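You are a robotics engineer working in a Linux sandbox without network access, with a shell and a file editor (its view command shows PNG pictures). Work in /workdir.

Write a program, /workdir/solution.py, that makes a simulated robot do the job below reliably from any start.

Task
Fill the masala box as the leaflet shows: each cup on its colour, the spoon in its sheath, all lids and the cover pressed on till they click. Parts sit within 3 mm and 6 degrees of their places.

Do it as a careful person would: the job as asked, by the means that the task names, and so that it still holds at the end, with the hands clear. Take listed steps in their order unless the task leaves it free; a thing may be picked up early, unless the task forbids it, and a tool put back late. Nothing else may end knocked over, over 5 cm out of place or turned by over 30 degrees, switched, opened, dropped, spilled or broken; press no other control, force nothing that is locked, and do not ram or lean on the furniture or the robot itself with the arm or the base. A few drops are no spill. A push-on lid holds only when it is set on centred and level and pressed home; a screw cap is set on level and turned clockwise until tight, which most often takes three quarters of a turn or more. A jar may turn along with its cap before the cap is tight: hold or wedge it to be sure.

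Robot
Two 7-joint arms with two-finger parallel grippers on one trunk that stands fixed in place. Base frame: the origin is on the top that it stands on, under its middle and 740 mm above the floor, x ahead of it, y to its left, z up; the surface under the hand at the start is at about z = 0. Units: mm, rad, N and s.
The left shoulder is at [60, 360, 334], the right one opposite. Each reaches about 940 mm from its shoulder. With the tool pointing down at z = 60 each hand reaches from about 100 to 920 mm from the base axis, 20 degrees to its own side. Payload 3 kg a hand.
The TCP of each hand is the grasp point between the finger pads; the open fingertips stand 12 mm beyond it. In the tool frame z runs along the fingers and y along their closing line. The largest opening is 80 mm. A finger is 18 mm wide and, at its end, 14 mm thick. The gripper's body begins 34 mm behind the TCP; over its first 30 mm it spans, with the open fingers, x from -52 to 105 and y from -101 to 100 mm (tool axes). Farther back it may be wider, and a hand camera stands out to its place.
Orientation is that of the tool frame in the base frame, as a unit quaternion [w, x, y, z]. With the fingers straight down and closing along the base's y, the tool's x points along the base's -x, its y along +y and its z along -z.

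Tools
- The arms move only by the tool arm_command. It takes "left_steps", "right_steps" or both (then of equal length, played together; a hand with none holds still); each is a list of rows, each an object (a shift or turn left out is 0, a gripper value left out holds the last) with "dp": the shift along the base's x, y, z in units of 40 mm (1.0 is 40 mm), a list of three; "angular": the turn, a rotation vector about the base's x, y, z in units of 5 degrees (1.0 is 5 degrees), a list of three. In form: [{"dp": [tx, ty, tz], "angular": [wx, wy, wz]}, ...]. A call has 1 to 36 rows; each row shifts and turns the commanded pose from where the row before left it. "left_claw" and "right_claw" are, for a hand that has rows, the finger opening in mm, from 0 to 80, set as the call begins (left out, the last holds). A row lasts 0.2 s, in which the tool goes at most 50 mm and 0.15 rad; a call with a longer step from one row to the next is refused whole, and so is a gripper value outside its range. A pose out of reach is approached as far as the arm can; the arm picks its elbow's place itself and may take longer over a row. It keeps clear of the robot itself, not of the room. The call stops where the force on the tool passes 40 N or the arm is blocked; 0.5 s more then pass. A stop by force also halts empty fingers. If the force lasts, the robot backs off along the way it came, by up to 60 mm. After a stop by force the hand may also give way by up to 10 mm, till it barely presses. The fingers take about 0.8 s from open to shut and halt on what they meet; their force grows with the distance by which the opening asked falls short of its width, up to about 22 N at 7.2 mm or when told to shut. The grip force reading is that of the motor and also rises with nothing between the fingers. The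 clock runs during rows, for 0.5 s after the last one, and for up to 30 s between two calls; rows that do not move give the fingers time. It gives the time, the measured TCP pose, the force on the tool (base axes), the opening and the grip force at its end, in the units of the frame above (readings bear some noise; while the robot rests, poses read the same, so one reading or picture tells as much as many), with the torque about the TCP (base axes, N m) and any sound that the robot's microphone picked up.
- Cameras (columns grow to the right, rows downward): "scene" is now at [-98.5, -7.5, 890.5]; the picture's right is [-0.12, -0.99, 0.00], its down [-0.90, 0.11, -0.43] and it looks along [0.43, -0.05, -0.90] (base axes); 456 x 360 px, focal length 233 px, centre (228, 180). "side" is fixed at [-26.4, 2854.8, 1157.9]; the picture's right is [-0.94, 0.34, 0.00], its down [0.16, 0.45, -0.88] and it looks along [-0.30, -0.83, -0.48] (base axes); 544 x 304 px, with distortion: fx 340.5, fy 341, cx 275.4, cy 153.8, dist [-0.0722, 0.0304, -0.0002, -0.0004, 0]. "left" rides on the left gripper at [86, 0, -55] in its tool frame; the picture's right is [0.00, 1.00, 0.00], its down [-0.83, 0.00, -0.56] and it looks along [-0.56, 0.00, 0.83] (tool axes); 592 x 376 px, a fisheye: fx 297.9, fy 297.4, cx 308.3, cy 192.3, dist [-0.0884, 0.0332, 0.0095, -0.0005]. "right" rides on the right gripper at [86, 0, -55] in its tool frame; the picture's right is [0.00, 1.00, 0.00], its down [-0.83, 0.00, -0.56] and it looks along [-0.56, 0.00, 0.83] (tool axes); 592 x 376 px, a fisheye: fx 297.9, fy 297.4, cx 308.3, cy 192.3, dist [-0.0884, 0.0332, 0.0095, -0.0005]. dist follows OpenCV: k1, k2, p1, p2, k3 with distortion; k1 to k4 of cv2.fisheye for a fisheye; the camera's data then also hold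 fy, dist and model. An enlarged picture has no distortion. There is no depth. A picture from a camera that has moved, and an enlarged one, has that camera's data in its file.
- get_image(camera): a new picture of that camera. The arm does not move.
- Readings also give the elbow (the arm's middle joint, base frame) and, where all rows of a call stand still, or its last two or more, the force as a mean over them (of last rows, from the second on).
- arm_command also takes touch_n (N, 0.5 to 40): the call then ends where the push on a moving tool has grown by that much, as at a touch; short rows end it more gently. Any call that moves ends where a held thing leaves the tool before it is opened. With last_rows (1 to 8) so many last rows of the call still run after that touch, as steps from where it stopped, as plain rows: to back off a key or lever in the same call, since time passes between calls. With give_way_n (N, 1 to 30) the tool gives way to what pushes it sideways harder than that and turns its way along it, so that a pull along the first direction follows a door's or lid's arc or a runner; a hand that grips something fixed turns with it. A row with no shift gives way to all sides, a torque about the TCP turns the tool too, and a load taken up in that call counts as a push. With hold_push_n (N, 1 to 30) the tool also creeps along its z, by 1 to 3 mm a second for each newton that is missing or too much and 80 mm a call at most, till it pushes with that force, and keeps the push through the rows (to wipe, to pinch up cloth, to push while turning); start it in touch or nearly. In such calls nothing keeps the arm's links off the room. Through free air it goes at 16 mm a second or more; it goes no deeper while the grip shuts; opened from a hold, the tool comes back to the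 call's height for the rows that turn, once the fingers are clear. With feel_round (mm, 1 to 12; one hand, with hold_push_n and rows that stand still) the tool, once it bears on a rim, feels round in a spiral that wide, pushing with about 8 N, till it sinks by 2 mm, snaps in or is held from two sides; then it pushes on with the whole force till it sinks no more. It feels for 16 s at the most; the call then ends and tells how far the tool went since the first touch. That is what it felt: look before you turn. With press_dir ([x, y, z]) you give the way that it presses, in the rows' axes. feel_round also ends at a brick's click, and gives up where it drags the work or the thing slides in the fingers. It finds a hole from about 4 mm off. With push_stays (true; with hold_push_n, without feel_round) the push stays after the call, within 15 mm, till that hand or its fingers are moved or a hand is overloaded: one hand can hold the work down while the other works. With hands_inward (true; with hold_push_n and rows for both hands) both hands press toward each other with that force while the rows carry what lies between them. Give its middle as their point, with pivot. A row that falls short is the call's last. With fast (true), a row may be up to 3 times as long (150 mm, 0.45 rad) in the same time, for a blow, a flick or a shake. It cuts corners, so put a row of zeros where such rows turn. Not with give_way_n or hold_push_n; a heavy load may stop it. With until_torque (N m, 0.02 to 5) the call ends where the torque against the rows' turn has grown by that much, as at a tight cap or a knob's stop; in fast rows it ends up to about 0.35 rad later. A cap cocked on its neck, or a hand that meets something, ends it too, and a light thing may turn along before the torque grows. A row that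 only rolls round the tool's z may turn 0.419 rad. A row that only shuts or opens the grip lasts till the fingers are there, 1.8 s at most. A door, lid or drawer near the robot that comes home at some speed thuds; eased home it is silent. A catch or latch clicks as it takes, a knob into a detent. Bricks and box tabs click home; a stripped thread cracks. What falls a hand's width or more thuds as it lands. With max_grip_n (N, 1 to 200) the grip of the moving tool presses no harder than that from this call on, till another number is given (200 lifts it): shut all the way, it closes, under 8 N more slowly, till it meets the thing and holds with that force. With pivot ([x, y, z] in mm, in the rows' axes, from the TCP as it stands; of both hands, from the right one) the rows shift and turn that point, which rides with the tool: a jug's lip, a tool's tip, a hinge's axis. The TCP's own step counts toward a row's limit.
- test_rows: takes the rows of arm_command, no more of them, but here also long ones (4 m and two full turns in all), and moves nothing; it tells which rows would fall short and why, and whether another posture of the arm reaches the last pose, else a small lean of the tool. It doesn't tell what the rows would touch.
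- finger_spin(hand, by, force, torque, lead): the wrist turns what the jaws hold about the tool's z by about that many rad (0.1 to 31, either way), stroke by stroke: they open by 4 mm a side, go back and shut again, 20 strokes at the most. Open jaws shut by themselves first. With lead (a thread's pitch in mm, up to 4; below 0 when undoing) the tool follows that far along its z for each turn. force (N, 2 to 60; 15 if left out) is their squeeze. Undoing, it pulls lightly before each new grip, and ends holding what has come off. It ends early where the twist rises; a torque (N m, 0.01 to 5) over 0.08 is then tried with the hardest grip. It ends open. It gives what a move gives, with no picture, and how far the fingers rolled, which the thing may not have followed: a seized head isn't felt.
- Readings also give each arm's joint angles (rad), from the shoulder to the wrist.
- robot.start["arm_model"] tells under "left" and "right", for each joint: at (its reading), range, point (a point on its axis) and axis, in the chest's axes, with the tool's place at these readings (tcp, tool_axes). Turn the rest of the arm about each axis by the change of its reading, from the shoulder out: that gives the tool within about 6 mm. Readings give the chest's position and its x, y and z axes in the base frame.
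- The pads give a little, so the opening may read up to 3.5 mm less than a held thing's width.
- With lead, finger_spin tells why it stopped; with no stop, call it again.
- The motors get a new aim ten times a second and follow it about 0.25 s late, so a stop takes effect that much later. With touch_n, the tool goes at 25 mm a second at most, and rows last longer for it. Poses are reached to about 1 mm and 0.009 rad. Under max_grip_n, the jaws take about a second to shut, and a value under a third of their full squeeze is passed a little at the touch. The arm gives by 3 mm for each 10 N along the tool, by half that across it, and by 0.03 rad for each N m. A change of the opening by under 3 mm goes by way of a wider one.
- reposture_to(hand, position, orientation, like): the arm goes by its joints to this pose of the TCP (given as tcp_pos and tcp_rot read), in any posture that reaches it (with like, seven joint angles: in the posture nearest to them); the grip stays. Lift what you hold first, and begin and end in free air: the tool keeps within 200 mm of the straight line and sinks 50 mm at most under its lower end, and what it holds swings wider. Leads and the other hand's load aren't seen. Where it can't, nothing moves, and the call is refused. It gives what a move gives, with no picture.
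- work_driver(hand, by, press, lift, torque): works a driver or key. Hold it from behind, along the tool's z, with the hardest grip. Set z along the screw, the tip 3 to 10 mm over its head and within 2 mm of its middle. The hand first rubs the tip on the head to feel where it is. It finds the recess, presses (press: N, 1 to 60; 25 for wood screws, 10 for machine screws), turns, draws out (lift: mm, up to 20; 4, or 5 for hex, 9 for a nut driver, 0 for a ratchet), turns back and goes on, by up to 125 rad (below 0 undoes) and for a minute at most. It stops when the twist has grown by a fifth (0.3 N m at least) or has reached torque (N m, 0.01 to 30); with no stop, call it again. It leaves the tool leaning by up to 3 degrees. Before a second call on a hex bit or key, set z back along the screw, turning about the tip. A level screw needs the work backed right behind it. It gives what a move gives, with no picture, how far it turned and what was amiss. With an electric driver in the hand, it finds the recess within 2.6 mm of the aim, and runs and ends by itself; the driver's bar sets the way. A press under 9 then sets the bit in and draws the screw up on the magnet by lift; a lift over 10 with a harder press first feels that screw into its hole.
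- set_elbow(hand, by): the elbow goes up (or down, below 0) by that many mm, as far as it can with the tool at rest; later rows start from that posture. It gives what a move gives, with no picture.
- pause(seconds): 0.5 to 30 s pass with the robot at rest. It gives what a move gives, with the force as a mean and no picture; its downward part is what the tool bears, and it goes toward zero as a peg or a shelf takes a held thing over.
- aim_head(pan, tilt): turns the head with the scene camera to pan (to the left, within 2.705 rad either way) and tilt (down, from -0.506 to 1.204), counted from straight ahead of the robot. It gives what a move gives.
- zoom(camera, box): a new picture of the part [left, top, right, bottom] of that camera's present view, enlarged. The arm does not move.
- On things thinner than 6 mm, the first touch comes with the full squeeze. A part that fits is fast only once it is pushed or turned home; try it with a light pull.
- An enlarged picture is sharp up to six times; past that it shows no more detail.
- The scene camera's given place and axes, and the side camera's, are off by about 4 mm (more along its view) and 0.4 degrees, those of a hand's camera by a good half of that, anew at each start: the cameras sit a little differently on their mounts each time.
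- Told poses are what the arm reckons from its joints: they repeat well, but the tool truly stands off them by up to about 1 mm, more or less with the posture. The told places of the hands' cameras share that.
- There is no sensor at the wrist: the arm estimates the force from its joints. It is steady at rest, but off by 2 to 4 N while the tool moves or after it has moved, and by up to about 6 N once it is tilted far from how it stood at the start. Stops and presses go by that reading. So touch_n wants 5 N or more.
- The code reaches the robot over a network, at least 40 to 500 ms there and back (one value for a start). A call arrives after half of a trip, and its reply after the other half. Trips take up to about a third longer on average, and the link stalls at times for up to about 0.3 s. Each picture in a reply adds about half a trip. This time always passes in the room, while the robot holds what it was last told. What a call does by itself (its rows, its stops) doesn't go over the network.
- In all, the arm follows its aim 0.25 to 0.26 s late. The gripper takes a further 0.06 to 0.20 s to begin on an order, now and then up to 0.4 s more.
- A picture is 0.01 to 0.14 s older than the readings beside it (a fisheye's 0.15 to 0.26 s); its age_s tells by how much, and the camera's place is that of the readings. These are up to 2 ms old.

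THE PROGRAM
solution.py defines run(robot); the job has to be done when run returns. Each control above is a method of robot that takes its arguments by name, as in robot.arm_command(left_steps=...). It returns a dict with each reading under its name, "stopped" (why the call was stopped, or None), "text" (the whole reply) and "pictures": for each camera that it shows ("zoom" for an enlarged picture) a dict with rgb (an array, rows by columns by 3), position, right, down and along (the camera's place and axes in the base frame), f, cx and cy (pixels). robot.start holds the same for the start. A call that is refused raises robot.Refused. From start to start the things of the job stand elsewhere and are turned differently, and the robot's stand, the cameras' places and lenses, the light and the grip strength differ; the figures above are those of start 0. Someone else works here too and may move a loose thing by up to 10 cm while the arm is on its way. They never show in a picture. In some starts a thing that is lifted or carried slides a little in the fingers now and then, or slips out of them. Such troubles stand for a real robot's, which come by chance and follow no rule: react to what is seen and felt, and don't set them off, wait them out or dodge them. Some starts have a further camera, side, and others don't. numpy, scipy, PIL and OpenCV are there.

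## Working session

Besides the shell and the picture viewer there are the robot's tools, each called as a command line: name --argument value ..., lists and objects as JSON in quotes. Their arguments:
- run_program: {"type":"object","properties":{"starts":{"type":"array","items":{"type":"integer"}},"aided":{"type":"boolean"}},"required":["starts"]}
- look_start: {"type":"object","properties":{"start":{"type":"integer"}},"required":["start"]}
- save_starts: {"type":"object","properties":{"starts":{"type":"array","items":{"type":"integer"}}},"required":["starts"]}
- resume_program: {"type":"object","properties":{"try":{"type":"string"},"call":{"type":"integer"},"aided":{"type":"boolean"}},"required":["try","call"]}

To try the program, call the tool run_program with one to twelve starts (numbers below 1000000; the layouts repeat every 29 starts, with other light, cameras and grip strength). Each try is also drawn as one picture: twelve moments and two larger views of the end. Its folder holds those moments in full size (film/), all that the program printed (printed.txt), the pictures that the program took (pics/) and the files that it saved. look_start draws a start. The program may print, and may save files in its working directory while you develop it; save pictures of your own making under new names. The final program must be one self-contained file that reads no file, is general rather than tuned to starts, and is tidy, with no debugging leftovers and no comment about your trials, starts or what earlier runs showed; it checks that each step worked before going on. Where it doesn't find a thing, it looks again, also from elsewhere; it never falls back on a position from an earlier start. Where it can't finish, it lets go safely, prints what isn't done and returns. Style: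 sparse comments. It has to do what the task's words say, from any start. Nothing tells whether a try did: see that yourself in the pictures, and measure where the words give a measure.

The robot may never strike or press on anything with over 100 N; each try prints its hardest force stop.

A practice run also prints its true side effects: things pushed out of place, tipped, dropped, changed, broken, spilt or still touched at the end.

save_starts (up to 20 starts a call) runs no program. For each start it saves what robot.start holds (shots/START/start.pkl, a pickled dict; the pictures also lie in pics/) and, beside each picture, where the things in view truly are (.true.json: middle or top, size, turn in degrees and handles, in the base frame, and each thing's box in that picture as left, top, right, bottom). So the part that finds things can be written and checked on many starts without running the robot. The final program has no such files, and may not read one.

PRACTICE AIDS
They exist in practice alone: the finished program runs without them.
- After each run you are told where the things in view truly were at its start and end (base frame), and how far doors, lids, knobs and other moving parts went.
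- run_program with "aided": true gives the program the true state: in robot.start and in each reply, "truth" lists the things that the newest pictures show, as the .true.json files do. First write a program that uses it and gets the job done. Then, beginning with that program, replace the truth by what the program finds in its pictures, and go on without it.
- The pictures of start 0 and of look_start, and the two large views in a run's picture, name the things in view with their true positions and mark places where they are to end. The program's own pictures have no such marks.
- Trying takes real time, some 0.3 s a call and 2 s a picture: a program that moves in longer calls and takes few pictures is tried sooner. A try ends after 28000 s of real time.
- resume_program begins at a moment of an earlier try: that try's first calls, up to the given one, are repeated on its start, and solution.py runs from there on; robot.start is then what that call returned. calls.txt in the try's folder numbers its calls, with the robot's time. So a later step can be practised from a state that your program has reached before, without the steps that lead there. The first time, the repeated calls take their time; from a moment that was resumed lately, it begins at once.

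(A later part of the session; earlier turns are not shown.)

View /workdir/dev/sheet0.png

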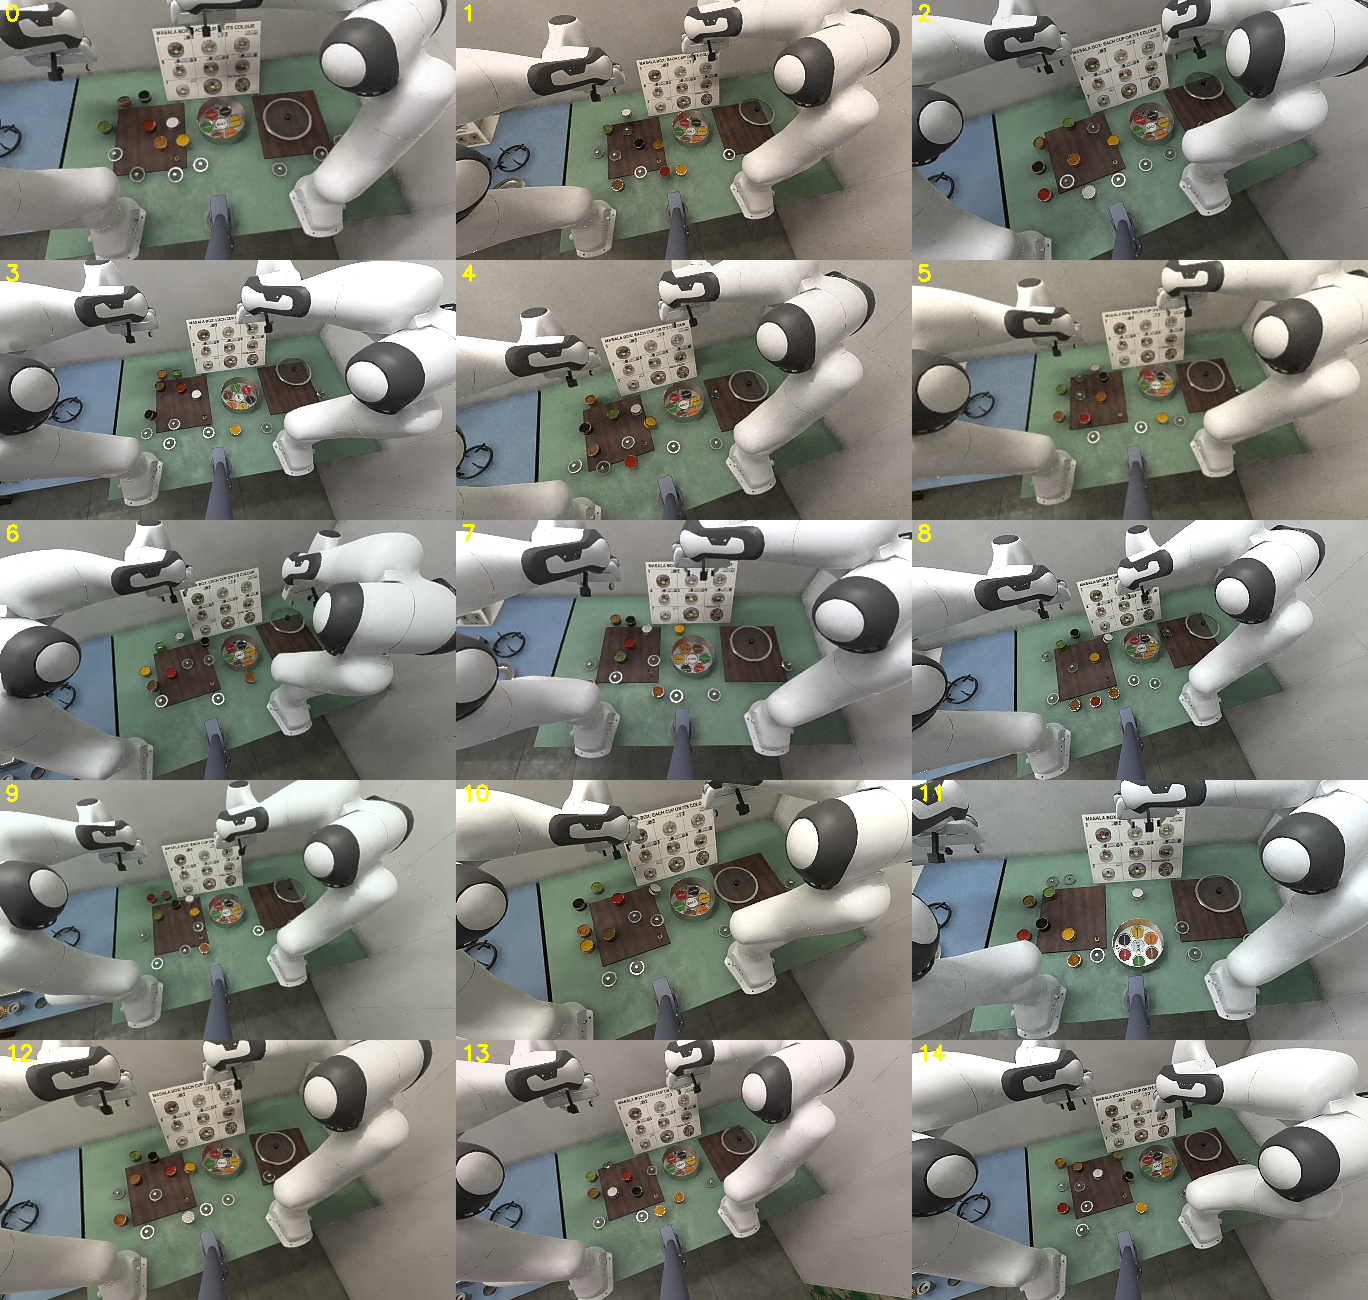

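View /workdir/dev/sheet1.png

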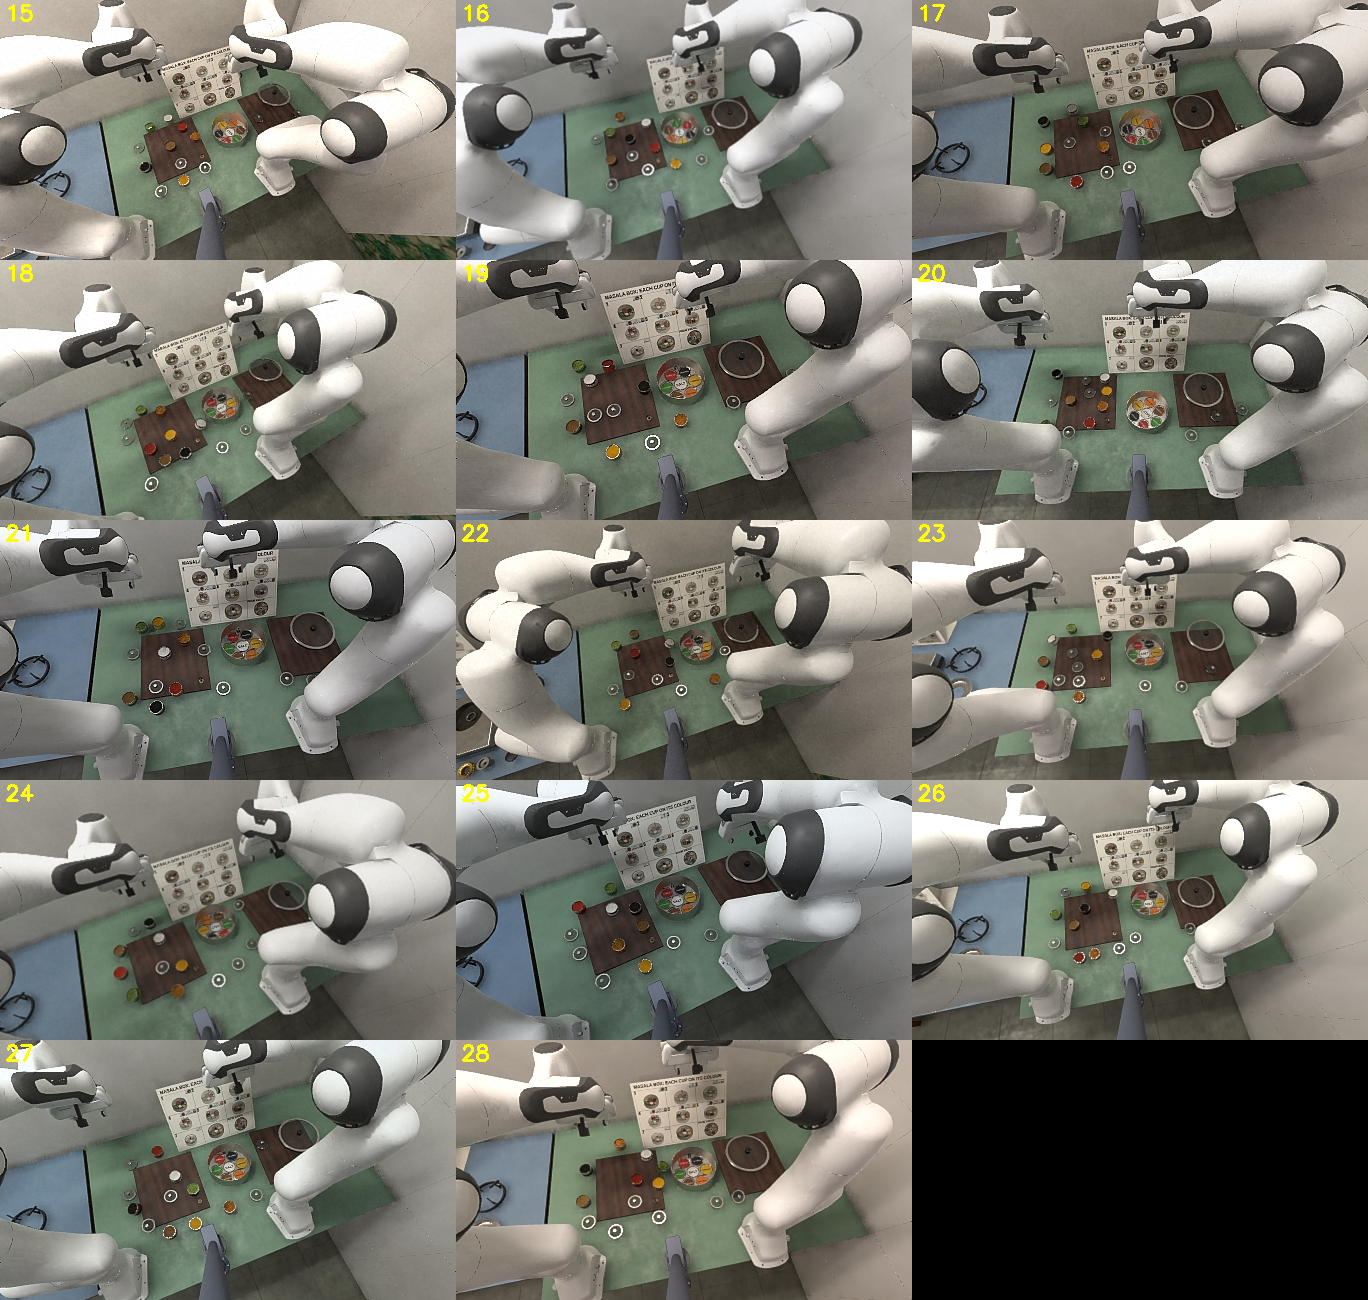

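```bash
cd /workdir; cat > solution.py <<'E'
import numpy as np, cv2, os, sys
from scipy.spatial.transform import Rotation as Rot
def sv(name,p):
    cv2.imwrite(name+'.png',p['rgb'][...,::-1])
    print(name,{k:(v.shape if k=='rgb' else v) for k,v in p.items()})
def run(robot):
    print(os.getcwd(), sys.version, os.cpu_count())
    print([m for m in dir(robot) if not m.startswith('_')])
    print(robot.start.get('truth'))
    r=robot.arm_command(right_steps=[{'dp':[-0.5,-1,0.1]}]*8, left_steps=[{'dp':[-0.5,0,0]}]*8)
    print(r['text']); print(r.keys(), list(r['pictures']))
    for i,b in enumerate([[145,55,265,145],[150,65,210,110],[200,62,260,107],[150,100,210,145],[200,98,260,143],[185,130,261,190],[150,160,226,220],[250,130,326,190],[100,120,176,180]]):
        r=robot.zoom(camera='scene',box=b)
        sv(f'z{i}',r['pictures']['zoom'])
    print(r['text'])
    r=robot.get_image(camera='left'); print(r['text']); print(r.get('truth'))
    r=robot.zoom(camera='left',box=[100,20,300,150]); sv('zl',r['pictures']['zoom'])
E
```

```text
(no output)
```

run_program --starts '[0]' --aided true

```text
start 0: the program ran to its end; ended at 9 s after 12 calls; force stops 0; side effects: none; picture: runs/003_start0/film.png
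truly, at the start (base frame, mm): masala box middle [401.0, -46.0, 33.0], turned -82.0 degrees; salt cup middle [408.0, 157.0, 31.0], turned 142.0 degrees; turmeric cup middle [322.0, 117.0, 31.0], turned -161.0 degrees; pepper cup middle [571.0, 282.0, 19.0], turned 77.0 degrees; chilli cup middle [408.0, 255.0, 31.0], turned -90.0 degrees; cardamom cup middle [431.0, 441.0, 19.0], turned -64.0 degrees; coriander cup middle [547.0, 368.0, 25.0], turned 149.0 degrees; fenugreek cup middle [322.0, 205.0, 31.0], turned 83.0 degrees; spice spoon middle [252.0, 145.0, 41.0], turned -90.0 degrees; cup lid middle [303.0, 391.0, 24.0], turned 31.0 degrees; cup lid middle [190.0, 155.0, 18.0], turned 155.0 degrees; cup lid middle [223.0, 56.0, 12.0], turned -164.0 degrees; cup lid middle [208.0, 300.0, 22.0], turned 88.0 degrees; cup lid middle [207.0, -427.0, 21.0], turned -1.0 degrees; cup lid middle [255.0, -530.0, 12.0], turned -88.0 degrees; cup lid middle [166.0, -251.0, 12.0], turned 110.0 degrees
truly, at the end (base frame, mm): masala box middle [401.0, -46.0, 33.0], turned -82.0 degrees; salt cup middle [408.0, 157.0, 31.0], turned 142.0 degrees; turmeric cup middle [322.0, 117.0, 31.0], turned -161.0 degrees; pepper cup middle [571.0, 282.0, 19.0], turned 77.0 degrees; chilli cup middle [408.0, 255.0, 31.0], turned -90.0 degrees; cardamom cup middle [431.0, 441.0, 19.0], turned -64.0 degrees; coriander cup middle [547.0, 368.0, 25.0], turned 149.0 degrees; fenugreek cup middle [322.0, 205.0, 31.0], turned 83.0 degrees; spice spoon middle [252.0, 145.0, 41.0], turned -90.0 degrees; cup lid middle [303.0, 391.0, 24.0], turned 31.0 degrees; cup lid middle [190.0, 155.0, 18.0], turned 155.0 degrees; cup lid middle [223.0, 56.0, 12.0], turned -164.0 degrees; cup lid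 middle [208.0, 300.0, 22.0], turned 88.0 degrees; cup lid middle [207.0, -427.0, 21.0], turned -1.0 degrees; cup lid middle [255.0, -530.0, 12.0], turned -88.0 degrees; cup lid middle [166.0, -251.0, 12.0], turned 110.0 degrees
': (360, 456, 3)}
6.00 times; it has an f, cx and cy of its own
taken
[{'name': 'masala box', 'centre': [401.0, -46.0, 33.0], 'size': [201.0, 201.0, 66.0], 'yaw': -82.0, 'tilt': 0, 'foot_top_z': [0.0, 66.0]}, {'name': 'salt cup', 'centre': [408.0, 157.0, 31.0], 'size': [53.0, 53.0, 37.0], 'yaw': 142.0, 'tilt': 0, 'foot_top_z': [12.0, 49.0]}, {'name': 'turmeric cup', 'centre': [322.0, 117.0, 31.0], 'size': [53.0, 53.0, 37.0], 'yaw': -161.0, 'tilt': 0, 'foot_top_z': [12.0, 49.0]}, {'name': 'pepper cup', 'centre': [571.0, 282.0, 19.0], 'size': [53.0, 53.0, 37.0], 'yaw': 77.0, 'tilt': 0, 'foot_top_z': [0.0, 37.0]}, {'name': 'chilli cup', 'centre': [408.0, 255.0, 31.0], 'size': [53.0, 53.0, 37.0], 'yaw': -90.0, 'tilt': 0, 'foot_top_z': [12.0, 49.0]}, {'name': 'cardamom cup', 'centre': [431.0, 441.0, 19.0], 'size': [53.0, 53.0, 37.0], 'yaw': -64.0, 'tilt': 0, 'foot_top_z': [0.0, 37.0]}, {'name': 'coriander cup', 'centre': [547.0, 368.0, 25.0], 'size': [53.0, 53.0, 37.0], 'yaw': 149.0, 'tilt': 18, 'foot_top_z': [-4.0, 54.0]}, {'name': 'fenugreek cup', 'centre': [322.0, 205.0, 31.0], 'size': [53.0, 53.0, 37.0], 'yaw': 83.0, 'tilt': 0, 'foot_top_z': [12.0, 49.0]}, {'name': 'spice spoon', 'centre': [252.0, 145.0, 41.0], 'size': [17.0, 8.0, 58.0], 'yaw': -90.0, 'tilt': 0, 'foot_top_z': [12.0, 70.0]}, {'name': 'cup lid', 'centre': [303.0, 391.0, 24.0], 'size': [59.0, 59.0, 24.0], 'yaw': 31.0, 'tilt': 0, 'foot_top_z': [12.0, 36.0]}, {'name': 'cup lid', 'centre': [190.0, 155.0, 18.0], 'size': [59.0, 59.0, 24.0], 'yaw': 155.0, 'tilt': 13, 'foot_top_z': [-2.0, 39.0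]}, {'name': 'cup lid', 'centre': [223.0, 56.0, 12.0], 'size': [59.0, 59.0, 24.0], 'yaw': -164.0, 'tilt': 0, 'foot_top_z': [0.0, 24.0]}, {'name': 'cup lid', 'centre': [208.0, 300.0, 22.0], 'size': [59.0, 59.0, 24.0], 'yaw': 88.0, 'tilt': 20, 'foot_top_z': [0.0, 43.0]}, {'name': 'cup lid', 'centre': [207.0, -427.0, 21.0], 'size': [59.0, 59.0, 24.0], 'yaw': -1.0, 'tilt': 20, 'foot_top_z': [0.0, 43.0]}, {'name': 'cup lid', 'centre': [255.0, -530.0, 12.0], 'size': [59.0, 59.0, 24.0], 'yaw': -88.0, 'tilt': 0, 'foot_top_z': [0.0, 24.0]}, {'name': 'cup lid', 'centre': [166.0, -251.0, 12.0], 'size': [59.0, 59.0, 24.0], 'yaw': 110.0, 'tilt': 0, 'foot_top_z': [0.0, 24.0]}]
zl {'position': array([260. , 426.4, 346.6]), 'right': array([-0.0031,  1.    , -0.0034]), 'down': array([0.8267, 0.0044, 0.5628]), 'along': array([ 0.5628, -0.0011, -0.8267]), 'f': 562.2, 'cx': 607.5, 'cy': 588.0, 'age_s': 0.226, 'rgb': (592, 592, 3)}
```

```bash
cd /workdir; ls -R runs/003_start0; cut -c1-400 runs/003_start0/printed.txt; cat runs/003_start0/calls.txt | cut -c1-200
```

```text
runs/003_start0:
calls.txt
film
film.png
pics
printed.txt
solution.py
z0.png
z1.png
z2.png
z3.png
z4.png
z5.png
z6.png
z7.png
z8.png
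zl.png

runs/003_start0/film:
00_0s.png
01_0s.png
02_0s.png
03_5s.png
04_5s.png
05_5s.png
06_5s.png
07_5s.png
08_5s.png
09_9s.png
10_9s.png
11_9s.png

runs/003_start0/pics:
000_left.json
000_left.png
000_right.json
000_right.png
000_scene.json
000_scene.png
000_side.json
000_side.png
002_zoom.json
002_zoom.png
003_zoom.json
003_zoom.png
004_zoom.json
004_zoom.png
005_zoom.json
005_zoom.png
006_zoom.json
006_zoom.png
008_zoom.json
008_zoom.png
009_zoom.json
009_zoom.png
010_zoom.json
010_zoom.png
011_zoom.json
011_zoom.png
012_left.json
012_left.png
013_zoom.json
013_zoom.png
/workdir/runs/003_start0 3.13.15 (main, Aug  5 2026, 12:25:43) [GCC 15.3.0] 2
['Refused', 'start']
[{'name': 'masala box', 'centre': [401.0, -46.0, 33.0], 'size': [201.0, 201.0, 66.0], 'yaw': -82.0, 'tilt': 0, 'foot_top_z': [0.0, 66.0]}, {'name': 'salt cup', 'centre': [408.0, 157.0, 31.0], 'size': [53.0, 53.0, 37.0], 'yaw': 142.0, 'tilt': 0, 'foot_top_z': [12.0, 49.0]}, {'name': 'turmeric cup', 'centre': [322.0, 117.0, 31.0], 'size': [53.0, 53.0, 37.0], 'yaw': -161.0, 'tilt': 0, 'foot_top_z': [
time: 2.5
left_tcp_pos: [345.6, 426.0, 292.0]
left_tcp_rot: [0.001, -0.002, 1.0, -0.001]
left_wrist_force: [2.8, 0.8, 0.7]
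left_moment: [-0.06, 0.38, -0.06]
left_width: 79.9
left_grip_force: 0.1
left_joint angles: [-0.195, -0.806, -0.033, 2.882, -0.024, 1.066, -0.202]
left_elbow: [-108.1, 329.1, 612.1]
right_tcp_pos: [406.1, -339.6, 383.7]
right_tcp_rot: [0.001, 0.0, 1.0, 0.001]
right_wrist_force: [-0.5, -1.3, 0.2]
right_moment: [0.18, 0.03, 0.05]
right_width: 79.9
right_grip_force: 0.0
right_joint angles: [0.283, -0.684, -0.188, 2.56, -0.122, 1.257, 0.175]
right_elbow: [-67.0, -412.8, 630.1]
left joints allow a turn about the tool's z of: [4.363, -3.142]
right joints allow a turn about the tool's z of: [2.967, -4.712]
chest position: [-0.2, 0.2, 334.0]
chest axes: [[1.0, -0.0001, 0.0], [0.0001, 1.0, 0.0], [0.0, 0.0, 1.0]]
head pan, tilt: [-0.12, 1.124]
dict_keys(['stopped', 'text', 'time', 'left_tcp_pos', 'left_tcp_rot', 'left_wrist_force', 'left_moment', 'left_width', 'left_grip_force', 'left_joint angles', 'left_elbow', 'right_tcp_pos', 'right_tcp_rot', 'right_wrist_force', 'right_moment', 'right_width', 'right_grip_force', 'right_joint angles', 'right_elbow', "left joints allow a turn about the tool's z of", "right joints allow a turn about t
z0 {'position': array([-98.6,  -7.5, 890.5]), 'right': array([-0.1202, -0.9928,  0.    ]), 'down': array([-0.8954,  0.1084, -0.432 ]), 'along': array([ 0.4288, -0.0519, -0.9019]), 'f': 886.1, 'cx': 315.4, 'cy': 484.0, 'age_s': 0.045, 'rgb': (360, 456, 3)}
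z1 {'position': array([-98.5,  -7.5, 890.5]), 'right': array([-0.1202, -0.9928,  0.    ]), 'down': array([-0.8954,  0.1084, -0.432 ]), 'along': array([ 0.4288, -0.0519, -0.9019]), 'f': 1772.2, 'cx': 592.8, 'cy': 883.0, 'age_s': 0.03, 'rgb': (360, 456, 3)}
z2 {'position': array([-98.5,  -7.5, 890.5]), 'right': array([-0.1202, -0.9928,  0.    ]), 'down': array([-0.8954,  0.1084, -0.432 ]), 'along': array([ 0.4288, -0.0519, -0.9019]), 'f': 1772.2, 'cx': 212.8, 'cy': 905.8, 'age_s': 0.023, 'rgb': (360, 456, 3)}
z3 {'position': array([-98.5,  -7.5, 890.5]), 'right': array([-0.1202, -0.9928,  0.    ]), 'down': array([-0.8954,  0.1084, -0.432 ]), 'along': array([ 0.4288, -0.0519, -0.9019]), 'f': 1772.2, 'cx': 592.8, 'cy': 617.0, 'age_s': 0.025, 'rgb': (360, 456, 3)}
z4 {'position': array([-98.5,  -7.5, 890.5]), 'right': array([-0.1202, -0.9928,  0.    ]), 'down': array([-0.8954,  0.1084, -0.432 ]), 'along': array([ 0.4288, -0.0519, -0.9019]), 'f': 1772.2, 'cx': 212.8, 'cy': 632.2, 'age_s': 0.027, 'rgb': (360, 456, 3)}
z5 {'position': array([-98.5,  -7.5, 890.5]), 'right': array([-0.1202, -0.9928,  0.    ]), 'down': array([-0.8954,  0.1084, -0.432 ]), 'along': array([ 0.4288, -0.0519, -0.9019]), 'f': 1399.1, 'cx': 258.0, 'cy': 300.0, 'age_s': 0.02, 'rgb': (360, 456, 3)}
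z6 {'position': array([-98.5,  -7.5, 890.5]), 'right': array([-0.1202, -0.9928,  0.    ]), 'down': array([-0.8954,  0.1084, -0.432 ]), 'along': array([ 0.4288, -0.0519, -0.9019]), 'f': 1399.1, 'cx': 468.0, 'cy': 120.0, 'age_s': 0.049, 'rgb': (360, 456, 3)}
z7 {'position': array([-98.5,  -7.5, 890.5]), 'right': array([-0.1202, -0.9928,  0.    ]), 'down': array([-0.8954,  0.1084, -0.432 ]), 'along': array([ 0.4288, -0.0519, -0.9019]), 'f': 1399.1, 'cx': -132.0, 'cy': 300.0, 'age_s': 0.051, 'rgb': (360, 456, 3)}
z8 {'position': array([-98.5,  -7.5, 890.5]), 'right': array([-0.1202, -0.9928,  0.    ]), 'down': array([-0.8954,  0.1084, -0.432 ]), 'along': array([ 0.4288, -0.0519, -0.9019]), 'f': 1399.1, 'cx': 768.0, 'cy': 360.0, 'age_s': 0.05, 'rgb': (360, 456, 3)}
6.00 times; it has an f, cx and cy of its own
taken
[{'name': 'masala box', 'centre': [401.0, -46.0, 33.0], 'size': [201.0, 201.0, 66.0], 'yaw': -82.0, 'tilt': 0, 'foot_top_z': [0.0, 66.0]}, {'name': 'salt cup', 'centre': [408.0, 157.0, 31.0], 'size': [53.0, 53.0, 37.0], 'yaw': 142.0, 'tilt': 0, 'foot_top_z': [12.0, 49.0]}, {'name': 'turmeric cup', 'centre': [322.0, 117.0, 31.0], 'size': [53.0, 53.0, 37.0], 'yaw': -161.0, 'tilt': 0, 'foot_top_z': [
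zl {'position': array([260. , 426.4, 346.6]), 'right': array([-0.0031,  1.    , -0.0034]), 'down': array([0.8267, 0.0044, 0.5628]), 'along': array([ 0.5628, -0.0011, -0.8267]), 'f': 562.2, 'cx': 607.5, 'cy': 588.0, 'age_s': 0.226, 'rgb': (592, 592, 3)}
1 2.5 s arm_command
2 2.9 s zoom
3 3.5 s zoom
4 4.0 s zoom
5 4.6 s zoom
6 5.2 s zoom
7 5.7 s zoom
8 6.4 s zoom
9 6.9 s zoom
10 7.5 s zoom
11 8.1 s get_image
12 8.7 s zoom
```

```bash
cd /workdir/runs/003_start0; python3 -c "
import cv2,numpy as np
z=[cv2.imread(f'z{i}.png') for i in range(9)]
cv2.imwrite('/workdir/dev/a.png',cv2.resize(np.vstack([np.hstack(z[1:3]),np.hstack(z[3:5])]),None,fx=1.6,fy=1.6,interpolation=cv2.INTER_CUBIC))
cv2.imwrite('/workdir/dev/b.png',cv2.resize(np.vstack([np.hstack(z[5:7]),np.hstack(z[7:9])]),None,fx=1.6,fy=1.6,interpolation=cv2.INTER_CUBIC))
"
```

```text
(no output)
```

View /workdir/dev/a.png

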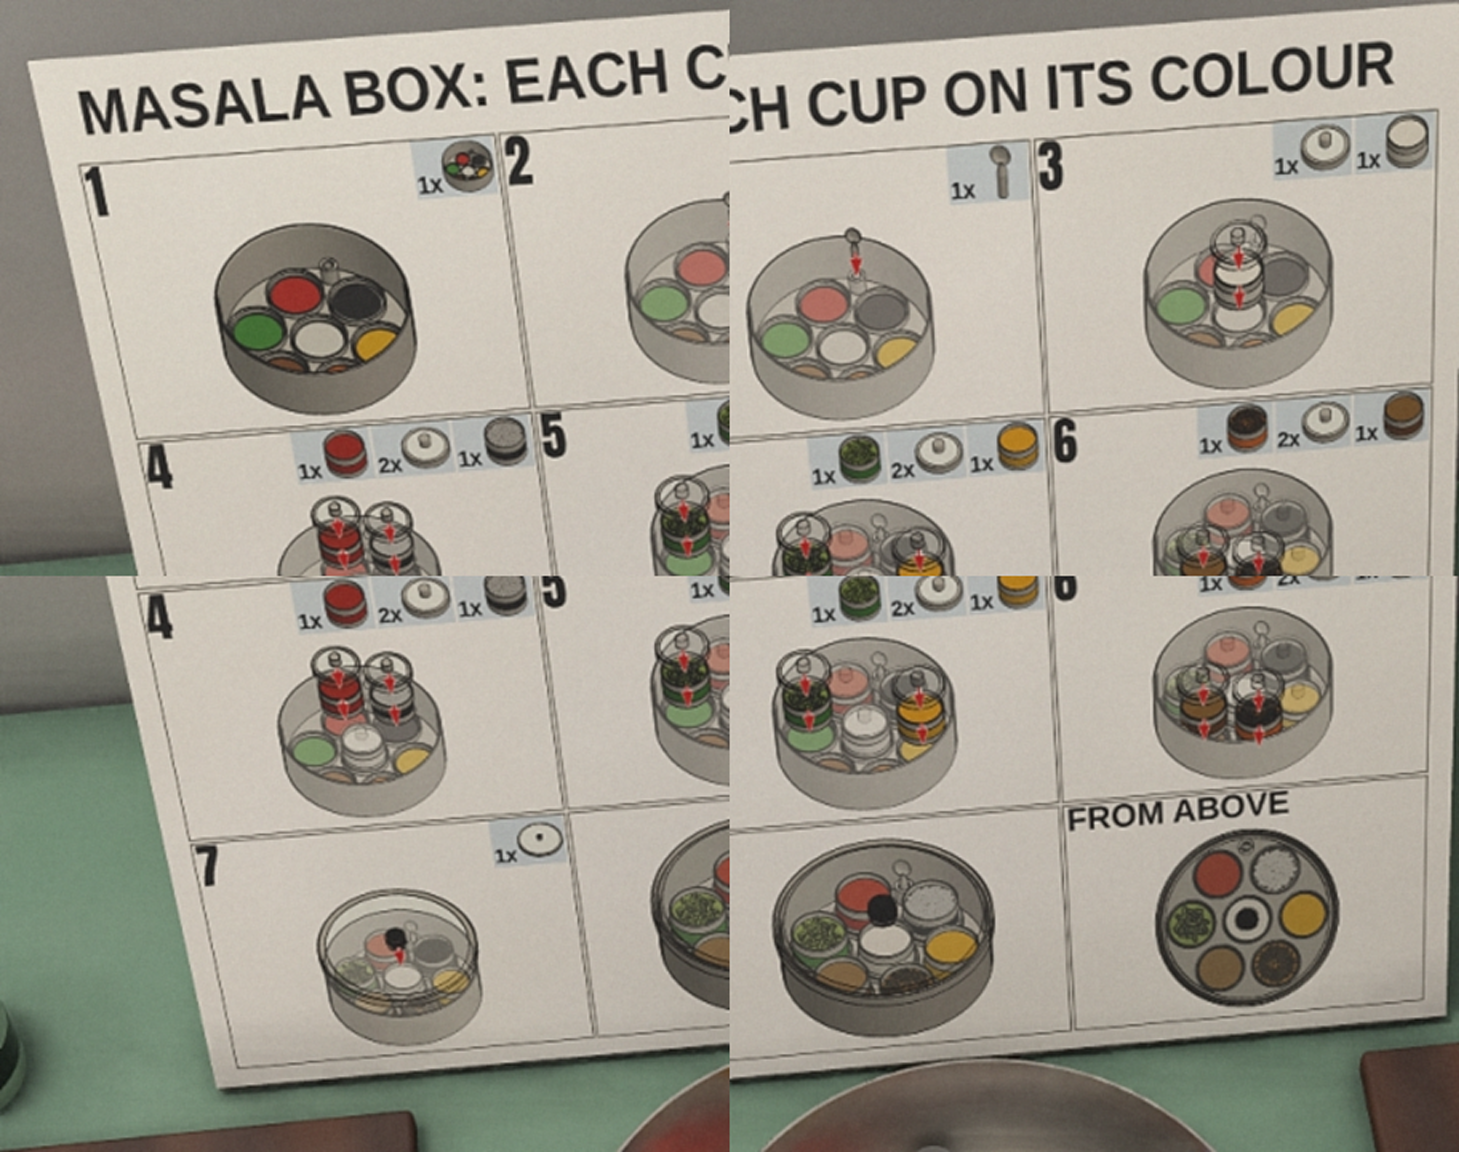

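View /workdir/dev/b.png

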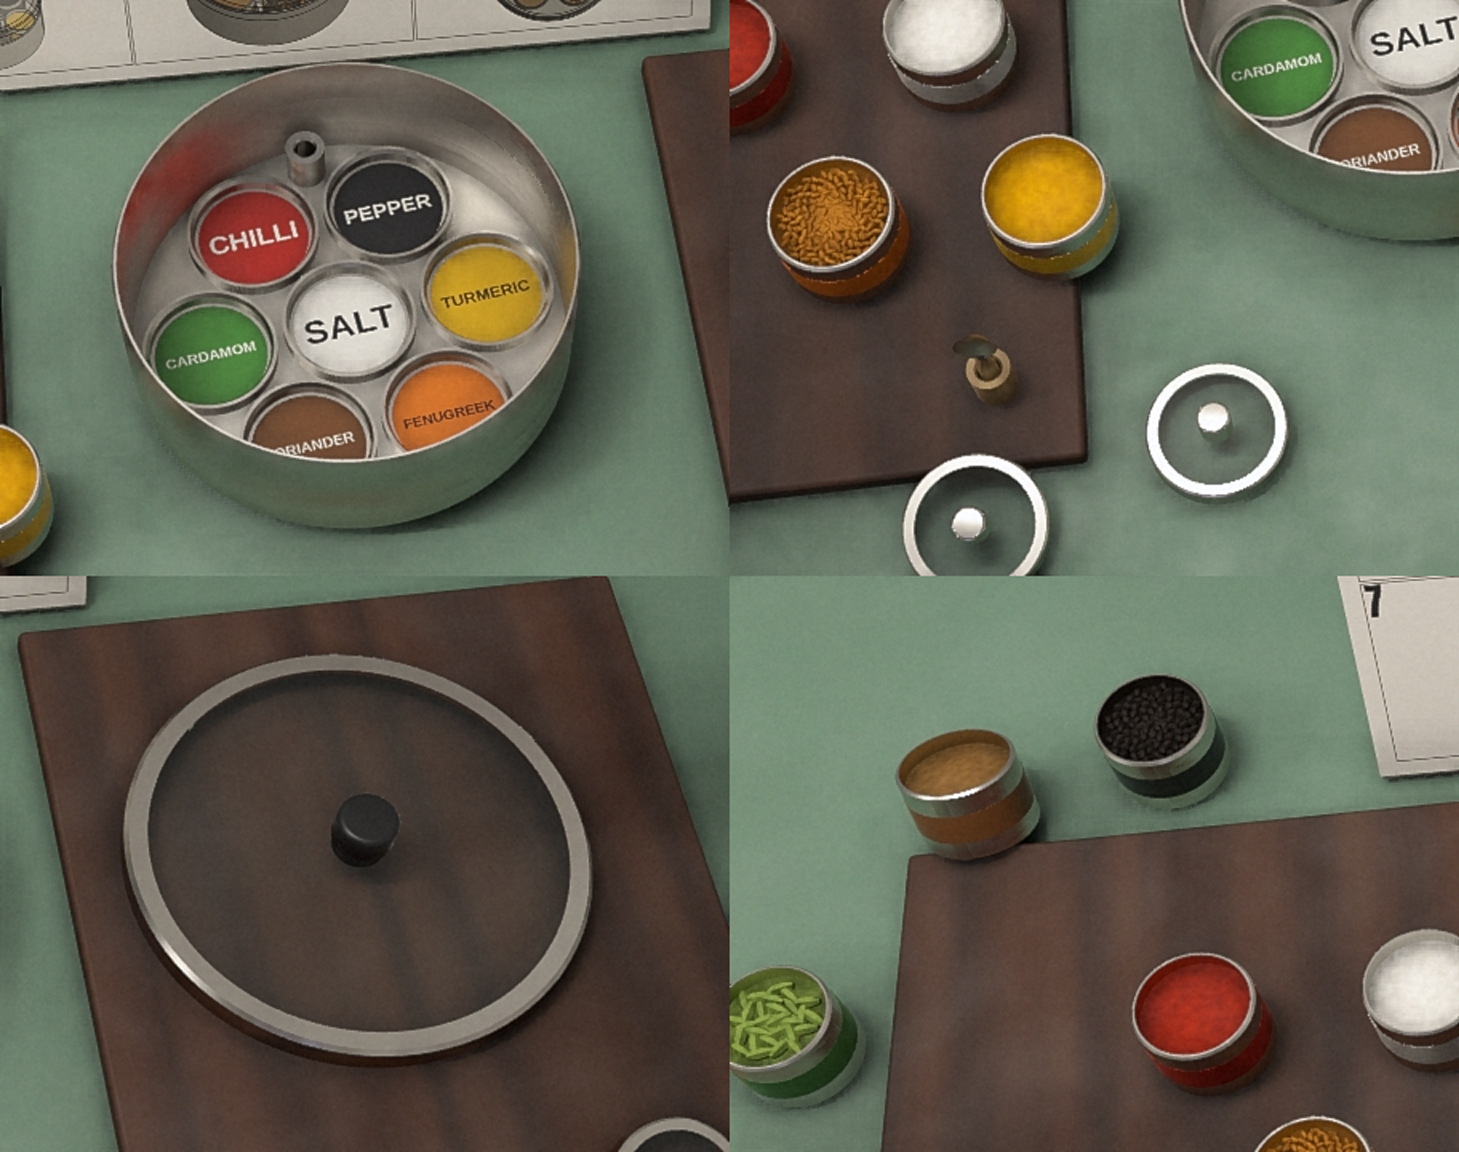

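View /workdir/runs/003_start0/film.png

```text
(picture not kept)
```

```bash
cd /workdir; cat > dev/lib0.py <<'E'
import numpy as np, cv2, os, sys, pickle, time
from scipy.spatial.transform import Rotation as Rot
DOWN=np.diag([-1.,1,-1])
def Rz(a): return Rot.from_rotvec([0,0,a]).as_matrix()
def tool(yaw=0,pitch=0):
    return Rz(np.radians(yaw))@Rot.from_rotvec([0,np.radians(pitch),0]).as_matrix()@DOWN
class B:
    def __init__(s,robot): s.r=robot; s.s=robot.start; s.n=0
    def pose(s,h):
        q=s.s[h+'_tcp_rot']; return np.array(s.s[h+'_tcp_pos']),Rot.from_quat([*q[1:],q[0]]).as_matrix()
    def rows(s,p0,R0,p,R,step=40,astep=.13):
        d=np.array(p)-p0; w=Rot.from_matrix(R@R0.T).as_rotvec()
        n=int(max(1,np.ceil(np.linalg.norm(d)/step),np.ceil(np.linalg.norm(w)/astep)))
        return [{'dp':list(map(float,d/n/40)),'angular':list(map(float,np.degrees(w)/5/n))}]*n
    def go(s,h,p,R=None,claw=None,step=40,verbose=False,**k):
        p0,R0=s.pose(h)
        rows=s.rows(p0,R0,p,R0 if R is None else R,step)
        if claw is not None: k[h+'_claw']=claw
        for i in range(0,len(rows),36):
            s.s=s.r.arm_command(**{h+'_steps':rows[i:i+36]},**k)
        e=np.linalg.norm(s.pose(h)[0]-p)
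        if s.s['stopped'] or e>3 or verbose: print('go',h,np.round(p,1),'->',s.s[h+'_tcp_pos'],s.s['stopped'],s.s[h+'_wrist_force'],s.s[h+'_width'],s.extra())
        return s.s
    def extra(s): return [l for l in s.s['text'].split('\n') if not l.startswith(('left','right','chest','head','time'))]
    def claw(s,h,w,**k):
        s.s=s.r.arm_command(**{h+'_steps':[{}],h+'_claw':w},**k); return s.s[h+'_width']
    def keep(s,name,p,r,h=None):
        cv2.imwrite(name+'.png',p['rgb'][...,::-1])
        pickle.dump(dict(pic=p,truth=r.get('truth'),state={k:v for k,v in s.s.items() if k!='pictures'}),open(name+'.pkl','wb'))
        return p
    def snap(s,c,name):
        r=s.r.get_image(camera=c); return s.keep(name,r['pictures'][c],r)
    def zoom(s,c,box,name):
        r=s.r.zoom(camera=c,box=[float(b) for b in box]); return s.keep(name,r['pictures']['zoom'],r)
def project(p,X):
    X=np.asarray(X,float)-p['position']
    x,y,z=X@p['right'],X@p['down'],X@p['along']
    if p.get('model')=='fisheye':
        r=np.hypot(x,y)+1e-9; t=np.arctan2(r,z); k=p['dist']
        d=t*(1+k[0]*t**2+k[1]*t**4+k[2]*t**6+k[3]*t**8)/r
    else: d=1/z
    return np.stack([p['f']*x*d+p['cx'],p.get('fy',p['f'])*y*d+p['cy']],-1)
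E
cat > solution.py <<'E'
exec(open('/workdir/dev/lib0.py').read())
def run(robot):
    b=B(robot); t=time.time()
    def view(h,X,yaw,pitch,dist,name,half):
        R=tool(yaw,pitch); al=R@np.array([-.563,0,.826])
        p=np.array(X)-al*dist-R@np.array([86,0,-55])
        print(name,p)
        b.go(h,p+[0,0,40],R); b.go(h,p,R)
        pic=b.snap(h,name); u=project(pic,X)
        b.zoom(h,[u[0]-half,u[1]-half,u[0]+half,u[1]+half],name+'z')
        print(time.time()-t,b.s['time'])
    b.go('right',[500,-450,380])
    b.go('left',[400,250,300])
    view('left',[252,145,45],0,0,200,'sp0',50)
    view('left',[252,145,45],-70,0,200,'sp1',50)
    view('left',[303,391,24],0,0,190,'lid0',60)
    view('left',[408,255,31],0,0,190,'cup0',60)
    view('left',[401,-46,20],-30,0,260,'box0',130)
    view('left',[401,-46,20],-30,30,260,'box1',130)
    b.go('left',[400,250,300],tool())
    view('right',[415,-340,30],0,0,250,'cov0',140)
    b.go('right',[400,-200,300],tool())
    b.go('left',[400,100,150],tool(90))
    b.snap('scene','sc0')
    for h,X in [('left',[155,-454,20]),('right',[155,-454,20]),('left',[152,-261,20]),('right',[152,-261,20]),('right',[431,441,20]),('left',[191,433,20])]:
        p0,R0=b.pose(h)
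        r=robot.test_rows(**{h+'_steps':b.rows(p0,R0,[X[0],X[1],p0[2]],tool(),4000,9)+[{'dp':[0,0,(X[2]-p0[2])/40]}]})
        print(h,X,r)
    print(time.time()-t)
E
```

```text
(no output)
```

run_program --starts '[0]' --aided true

```text
start 0: the program crashed; ended at 19 s after 14 calls; force stops 0; side effects: none; picture: runs/004_start0/film.png
truly, at the start (base frame, mm): masala box middle [401.0, -46.0, 33.0], turned -82.0 degrees; salt cup middle [408.0, 157.0, 31.0], turned 142.0 degrees; turmeric cup middle [322.0, 117.0, 31.0], turned -161.0 degrees; pepper cup middle [571.0, 282.0, 19.0], turned 77.0 degrees; chilli cup middle [408.0, 255.0, 31.0], turned -90.0 degrees; cardamom cup middle [431.0, 441.0, 19.0], turned -64.0 degrees; coriander cup middle [547.0, 368.0, 25.0], turned 149.0 degrees; fenugreek cup middle [322.0, 205.0, 31.0], turned 83.0 degrees; spice spoon middle [252.0, 145.0, 41.0], turned -90.0 degrees; cup lid middle [303.0, 391.0, 24.0], turned 31.0 degrees; cup lid middle [190.0, 155.0, 18.0], turned 155.0 degrees; cup lid middle [223.0, 56.0, 12.0], turned -164.0 degrees; cup lid middle [208.0, 300.0, 22.0], turned 88.0 degrees; cup lid middle [207.0, -427.0, 21.0], turned -1.0 degrees; cup lid middle [255.0, -530.0, 12.0], turned -88.0 degrees; cup lid middle [166.0, -251.0, 12.0], turned 110.0 degrees
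truly, at the end (base frame, mm): masala box middle [401.0, -46.0, 33.0], turned -82.0 degrees; salt cup middle [408.0, 157.0, 31.0], turned 142.0 degrees; turmeric cup middle [322.0, 117.0, 31.0], turned -161.0 degrees; pepper cup middle [571.0, 282.0, 19.0], turned 77.0 degrees; chilli cup middle [408.0, 255.0, 31.0], turned -90.0 degrees; cardamom cup middle [431.0, 441.0, 19.0], turned -64.0 degrees; coriander cup middle [547.0, 368.0, 25.0], turned 149.0 degrees; fenugreek cup middle [322.0, 205.0, 31.0], turned 83.0 degrees; spice spoon middle [252.0, 145.0, 41.0], turned -90.0 degrees; cup lid middle [303.0, 391.0, 24.0], turned 31.0 degrees; cup lid middle [190.0, 155.0, 18.0], turned 155.0 degrees; cup lid middle [223.0, 56.0, 12.0], turned -164.0 degrees; cup lid middle [208.0, 300.0, 22.0], turned 88.0 degrees; cup lid middle [207.0, -427.0, 21.0], turned -1.0 degrees; cup lid middle [255.0, -530.0, 12.0], turned -88.0 degrees; cup lid middle [166.0, -251.0, 12.0], turned 110.0 degrees
sp0 [225.4 145.  155.2]
9.178256511688232 9.4
sp1 [242.90226419 169.99582371 155.2       ]
15.352190971374512 14.6
lid0 [282.03 391.   125.94]
go left [282.  391.  165.9] -> [246.5, 183.5, 156.2] None [1.4, -0.7, -0.3] 79.9 []
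go left [282.  391.  125.9] -> [246.8, 184.8, 156.4] None [1.0, -0.7, 0.6] 79.9 []
Traceback (most recent call last):
  File "solution.py", line 16, in run
    view('left',[303,391,24],0,0,190,'lid0',60)
    ~~~~^^^^^^^^^^^^^^^^^^^^^^^^^^^^^^^^^^^^^^^
  File "solution.py", line 10, in view
    b.zoom(h,[u[0]-half,u[1]-half,u[0]+half,u[1]+half],name+'z')
    ~~~~~~^^^^^^^^^^^^^^^^^^^^^^^^^^^^^^^^^^^^^^^^^^^^^^^^^^^^^^
  File "<string>", line 34, in zoom
Refused: -108.07438308528174 is not a number from 0 to 376
```

```bash
cd /workdir/runs/004_start0; cat calls.txt; python3 -c "
import cv2,numpy as np,pickle
z=[cv2.imread(f'{i}.png') for i in ['sp0','sp1','sp0z','sp1z']]
print([a.shape for a in z])
cv2.imwrite('/workdir/dev/a.png',np.vstack([np.hstack(z[:2]),np.hstack(z[2:])]))
for n in ['sp0','sp0z','sp1','lid0']:
    d=pickle.load(open(n+'.pkl','rb')); print({k:v for k,v in d['pic'].items() if k!='rgb'}); print(d['state']['text'])
"
```

```text
1 3.7 s arm_command
2 5.9 s arm_command
3 8.1 s arm_command
4 9.4 s arm_command
5 9.8 s get_image
6 10.3 s zoom
7 13.5 s arm_command
8 14.6 s arm_command
9 14.9 s get_image
10 15.5 s zoom
11 17.1 s arm_command
12 18.2 s arm_command
13 18.6 s get_image
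[(376, 592, 3), (376, 592, 3), (592, 592, 3), (592, 592, 3)]
{'position': array([139.7, 146. , 210. ]), 'right': array([ 0.005,  1.   , -0.003]), 'down': array([ 0.8265, -0.0025,  0.5629]), 'along': array([ 0.5629, -0.0053, -0.8265]), 'f': 297.9, 'cx': 308.3, 'cy': 192.3, 'fy': 297.4, 'dist': array([-0.0884,  0.0332,  0.0095, -0.0005]), 'model': 'fisheye', 'age_s': 0.217}
time: 9.4
left_tcp_pos: [225.3, 145.1, 155.1]
left_tcp_rot: [-0.001, 0.002, 1.0, 0.0]
left_wrist_force: [-1.1, 2.2, 0.6]
left_moment: [-0.05, 0.0, 0.07]
left_width: 79.9
left_grip_force: 0.1
left_joint angles: [0.084, -0.894, 1.162, 3.032, 1.089, 0.941, 0.202]
left_elbow: [-170.9, 302.9, 557.9]
right_tcp_pos: [500.4, -449.0, 380.6]
right_tcp_rot: [0.001, 0.0, 1.0, 0.0]
right_wrist_force: [0.2, 0.1, -0.6]
right_moment: [0.04, 0.05, 0.1]
right_width: 79.9
right_grip_force: 0.0
right_joint angles: [0.143, -0.349, -0.311, 2.299, -0.113, 1.178, -0.106]
right_elbow: [29.1, -390.1, 658.0]
left joints allow a turn about the tool's z of: [3.84, -1.92]
chest position: [-0.1, 0.2, 334.0]
chest axes: [[1.0, 0.0, 0.0], [0.0, 1.0, 0.0], [0.0, 0.0, 1.0]]
head pan, tilt: [-0.12, 1.124]
{'position': array([139.6, 146. , 210. ]), 'right': array([ 0.0052,  1.    , -0.0029]), 'down': array([ 0.8266, -0.0027,  0.5628]), 'along': array([ 0.5628, -0.0053, -0.8266]), 'f': 1718.0, 'cx': 295.1, 'cy': 296.6, 'age_s': 0.206}
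time: 9.4
left_tcp_pos: [225.3, 145.1, 155.1]
left_tcp_rot: [-0.001, 0.002, 1.0, 0.0]
left_wrist_force: [-1.1, 2.2, 0.6]
left_moment: [-0.05, 0.0, 0.07]
left_width: 79.9
left_grip_force: 0.1
left_joint angles: [0.084, -0.894, 1.162, 3.032, 1.089, 0.941, 0.202]
left_elbow: [-170.9, 302.9, 557.9]
right_tcp_pos: [500.4, -449.0, 380.6]
right_tcp_rot: [0.001, 0.0, 1.0, 0.0]
right_wrist_force: [0.2, 0.1, -0.6]
right_moment: [0.04, 0.05, 0.1]
right_width: 79.9
right_grip_force: 0.0
right_joint angles: [0.143, -0.349, -0.311, 2.299, -0.113, 1.178, -0.106]
right_elbow: [29.1, -390.1, 658.0]
left joints allow a turn about the tool's z of: [3.84, -1.92]
chest position: [-0.1, 0.2, 334.0]
chest axes: [[1.0, 0.0, 0.0], [0.0, 1.0, 0.0], [0.0, 0.0, 1.0]]
head pan, tilt: [-0.12, 1.124]
{'position': array([213.6, 251.9, 210.6]), 'right': array([0.9395, 0.3423, 0.0033]), 'down': array([ 0.281 , -0.7765,  0.564 ]), 'along': array([ 0.1957, -0.529 , -0.8258]), 'f': 297.9, 'cx': 308.3, 'cy': 192.3, 'fy': 297.4, 'dist': array([-0.0884,  0.0332,  0.0095, -0.0005]), 'model': 'fisheye', 'age_s': 0.208}
time: 14.6
left_tcp_pos: [243.0, 169.6, 155.2]
left_tcp_rot: [-0.003, 0.574, 0.819, -0.001]
left_wrist_force: [2.5, -0.8, 1.2]
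left_moment: [0.17, 0.37, 0.15]
left_width: 79.9
left_grip_force: 0.1
left_joint angles: [-0.117, -1.168, 1.302, 3.028, 1.255, 1.206, -1.22]
left_elbow: [-211.1, 247.8, 478.1]
right_tcp_pos: [500.4, -449.0, 380.6]
right_tcp_rot: [0.001, 0.0, 1.0, 0.0]
right_wrist_force: [0.0, 0.4, -0.3]
right_moment: [0.05, 0.08, 0.05]
right_width: 79.9
right_grip_force: 0.0
right_joint angles: [0.143, -0.349, -0.309, 2.299, -0.113, 1.178, -0.106]
right_elbow: [30.0, -390.0, 658.0]
left joints allow a turn about the tool's z of: [2.443, -3.316]
chest position: [-0.1, 0.2, 334.0]
chest axes: [[1.0, 0.0, 0.0], [0.0, 1.0, 0.0], [0.0, 0.0, 1.0]]
head pan, tilt: [-0.12, 1.124]
{'position': array([210.2, 262.4, 211.5]), 'right': array([0.904 , 0.4275, 0.0019]), 'down': array([ 0.3535, -0.7499,  0.5592]), 'along': array([ 0.2405, -0.5048, -0.829 ]), 'f': 297.9, 'cx': 308.3, 'cy': 192.3, 'fy': 297.4, 'dist': array([-0.0884,  0.0332,  0.0095, -0.0005]), 'model': 'fisheye', 'age_s': 0.218}
time: 18.2
left_tcp_pos: [246.8, 184.8, 156.4]
left_tcp_rot: [-0.002, 0.534, 0.845, 0.002]
left_wrist_force: [1.0, -0.7, 0.6]
left_moment: [0.14, 0.05, 0.04]
left_width: 79.9
left_grip_force: 0.1
left_joint angles: [-0.237, -1.721, 1.47, 3.032, 1.48, 1.731, -1.255]
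left_elbow: [-226.0, 207.1, 295.2]
left hand out of reach, approached as far as the arm can: row 1 (row 1: joint 2, 4 at its end (1 is at the shoulder); short by 23.0 mm and 0.122 rad)
right_tcp_pos: [500.4, -449.0, 380.6]
right_tcp_rot: [0.001, 0.0, 1.0, 0.0]
right_wrist_force: [-0.1, 0.0, 0.3]
right_moment: [0.14, 0.07, -0.01]
right_width: 79.9
right_grip_force: 0.1
right_joint angles: [0.143, -0.349, -0.309, 2.299, -0.113, 1.178, -0.106]
right_elbow: [30.0, -390.0, 658.0]
left joints allow a turn about the tool's z of: [2.269, -3.316]
chest position: [-0.1, 0.2, 334.0]
chest axes: [[1.0, 0.0, 0.0], [0.0, 1.0, 0.0], [0.0, 0.0, 1.0]]
head pan, tilt: [-0.12, 1.124]
```

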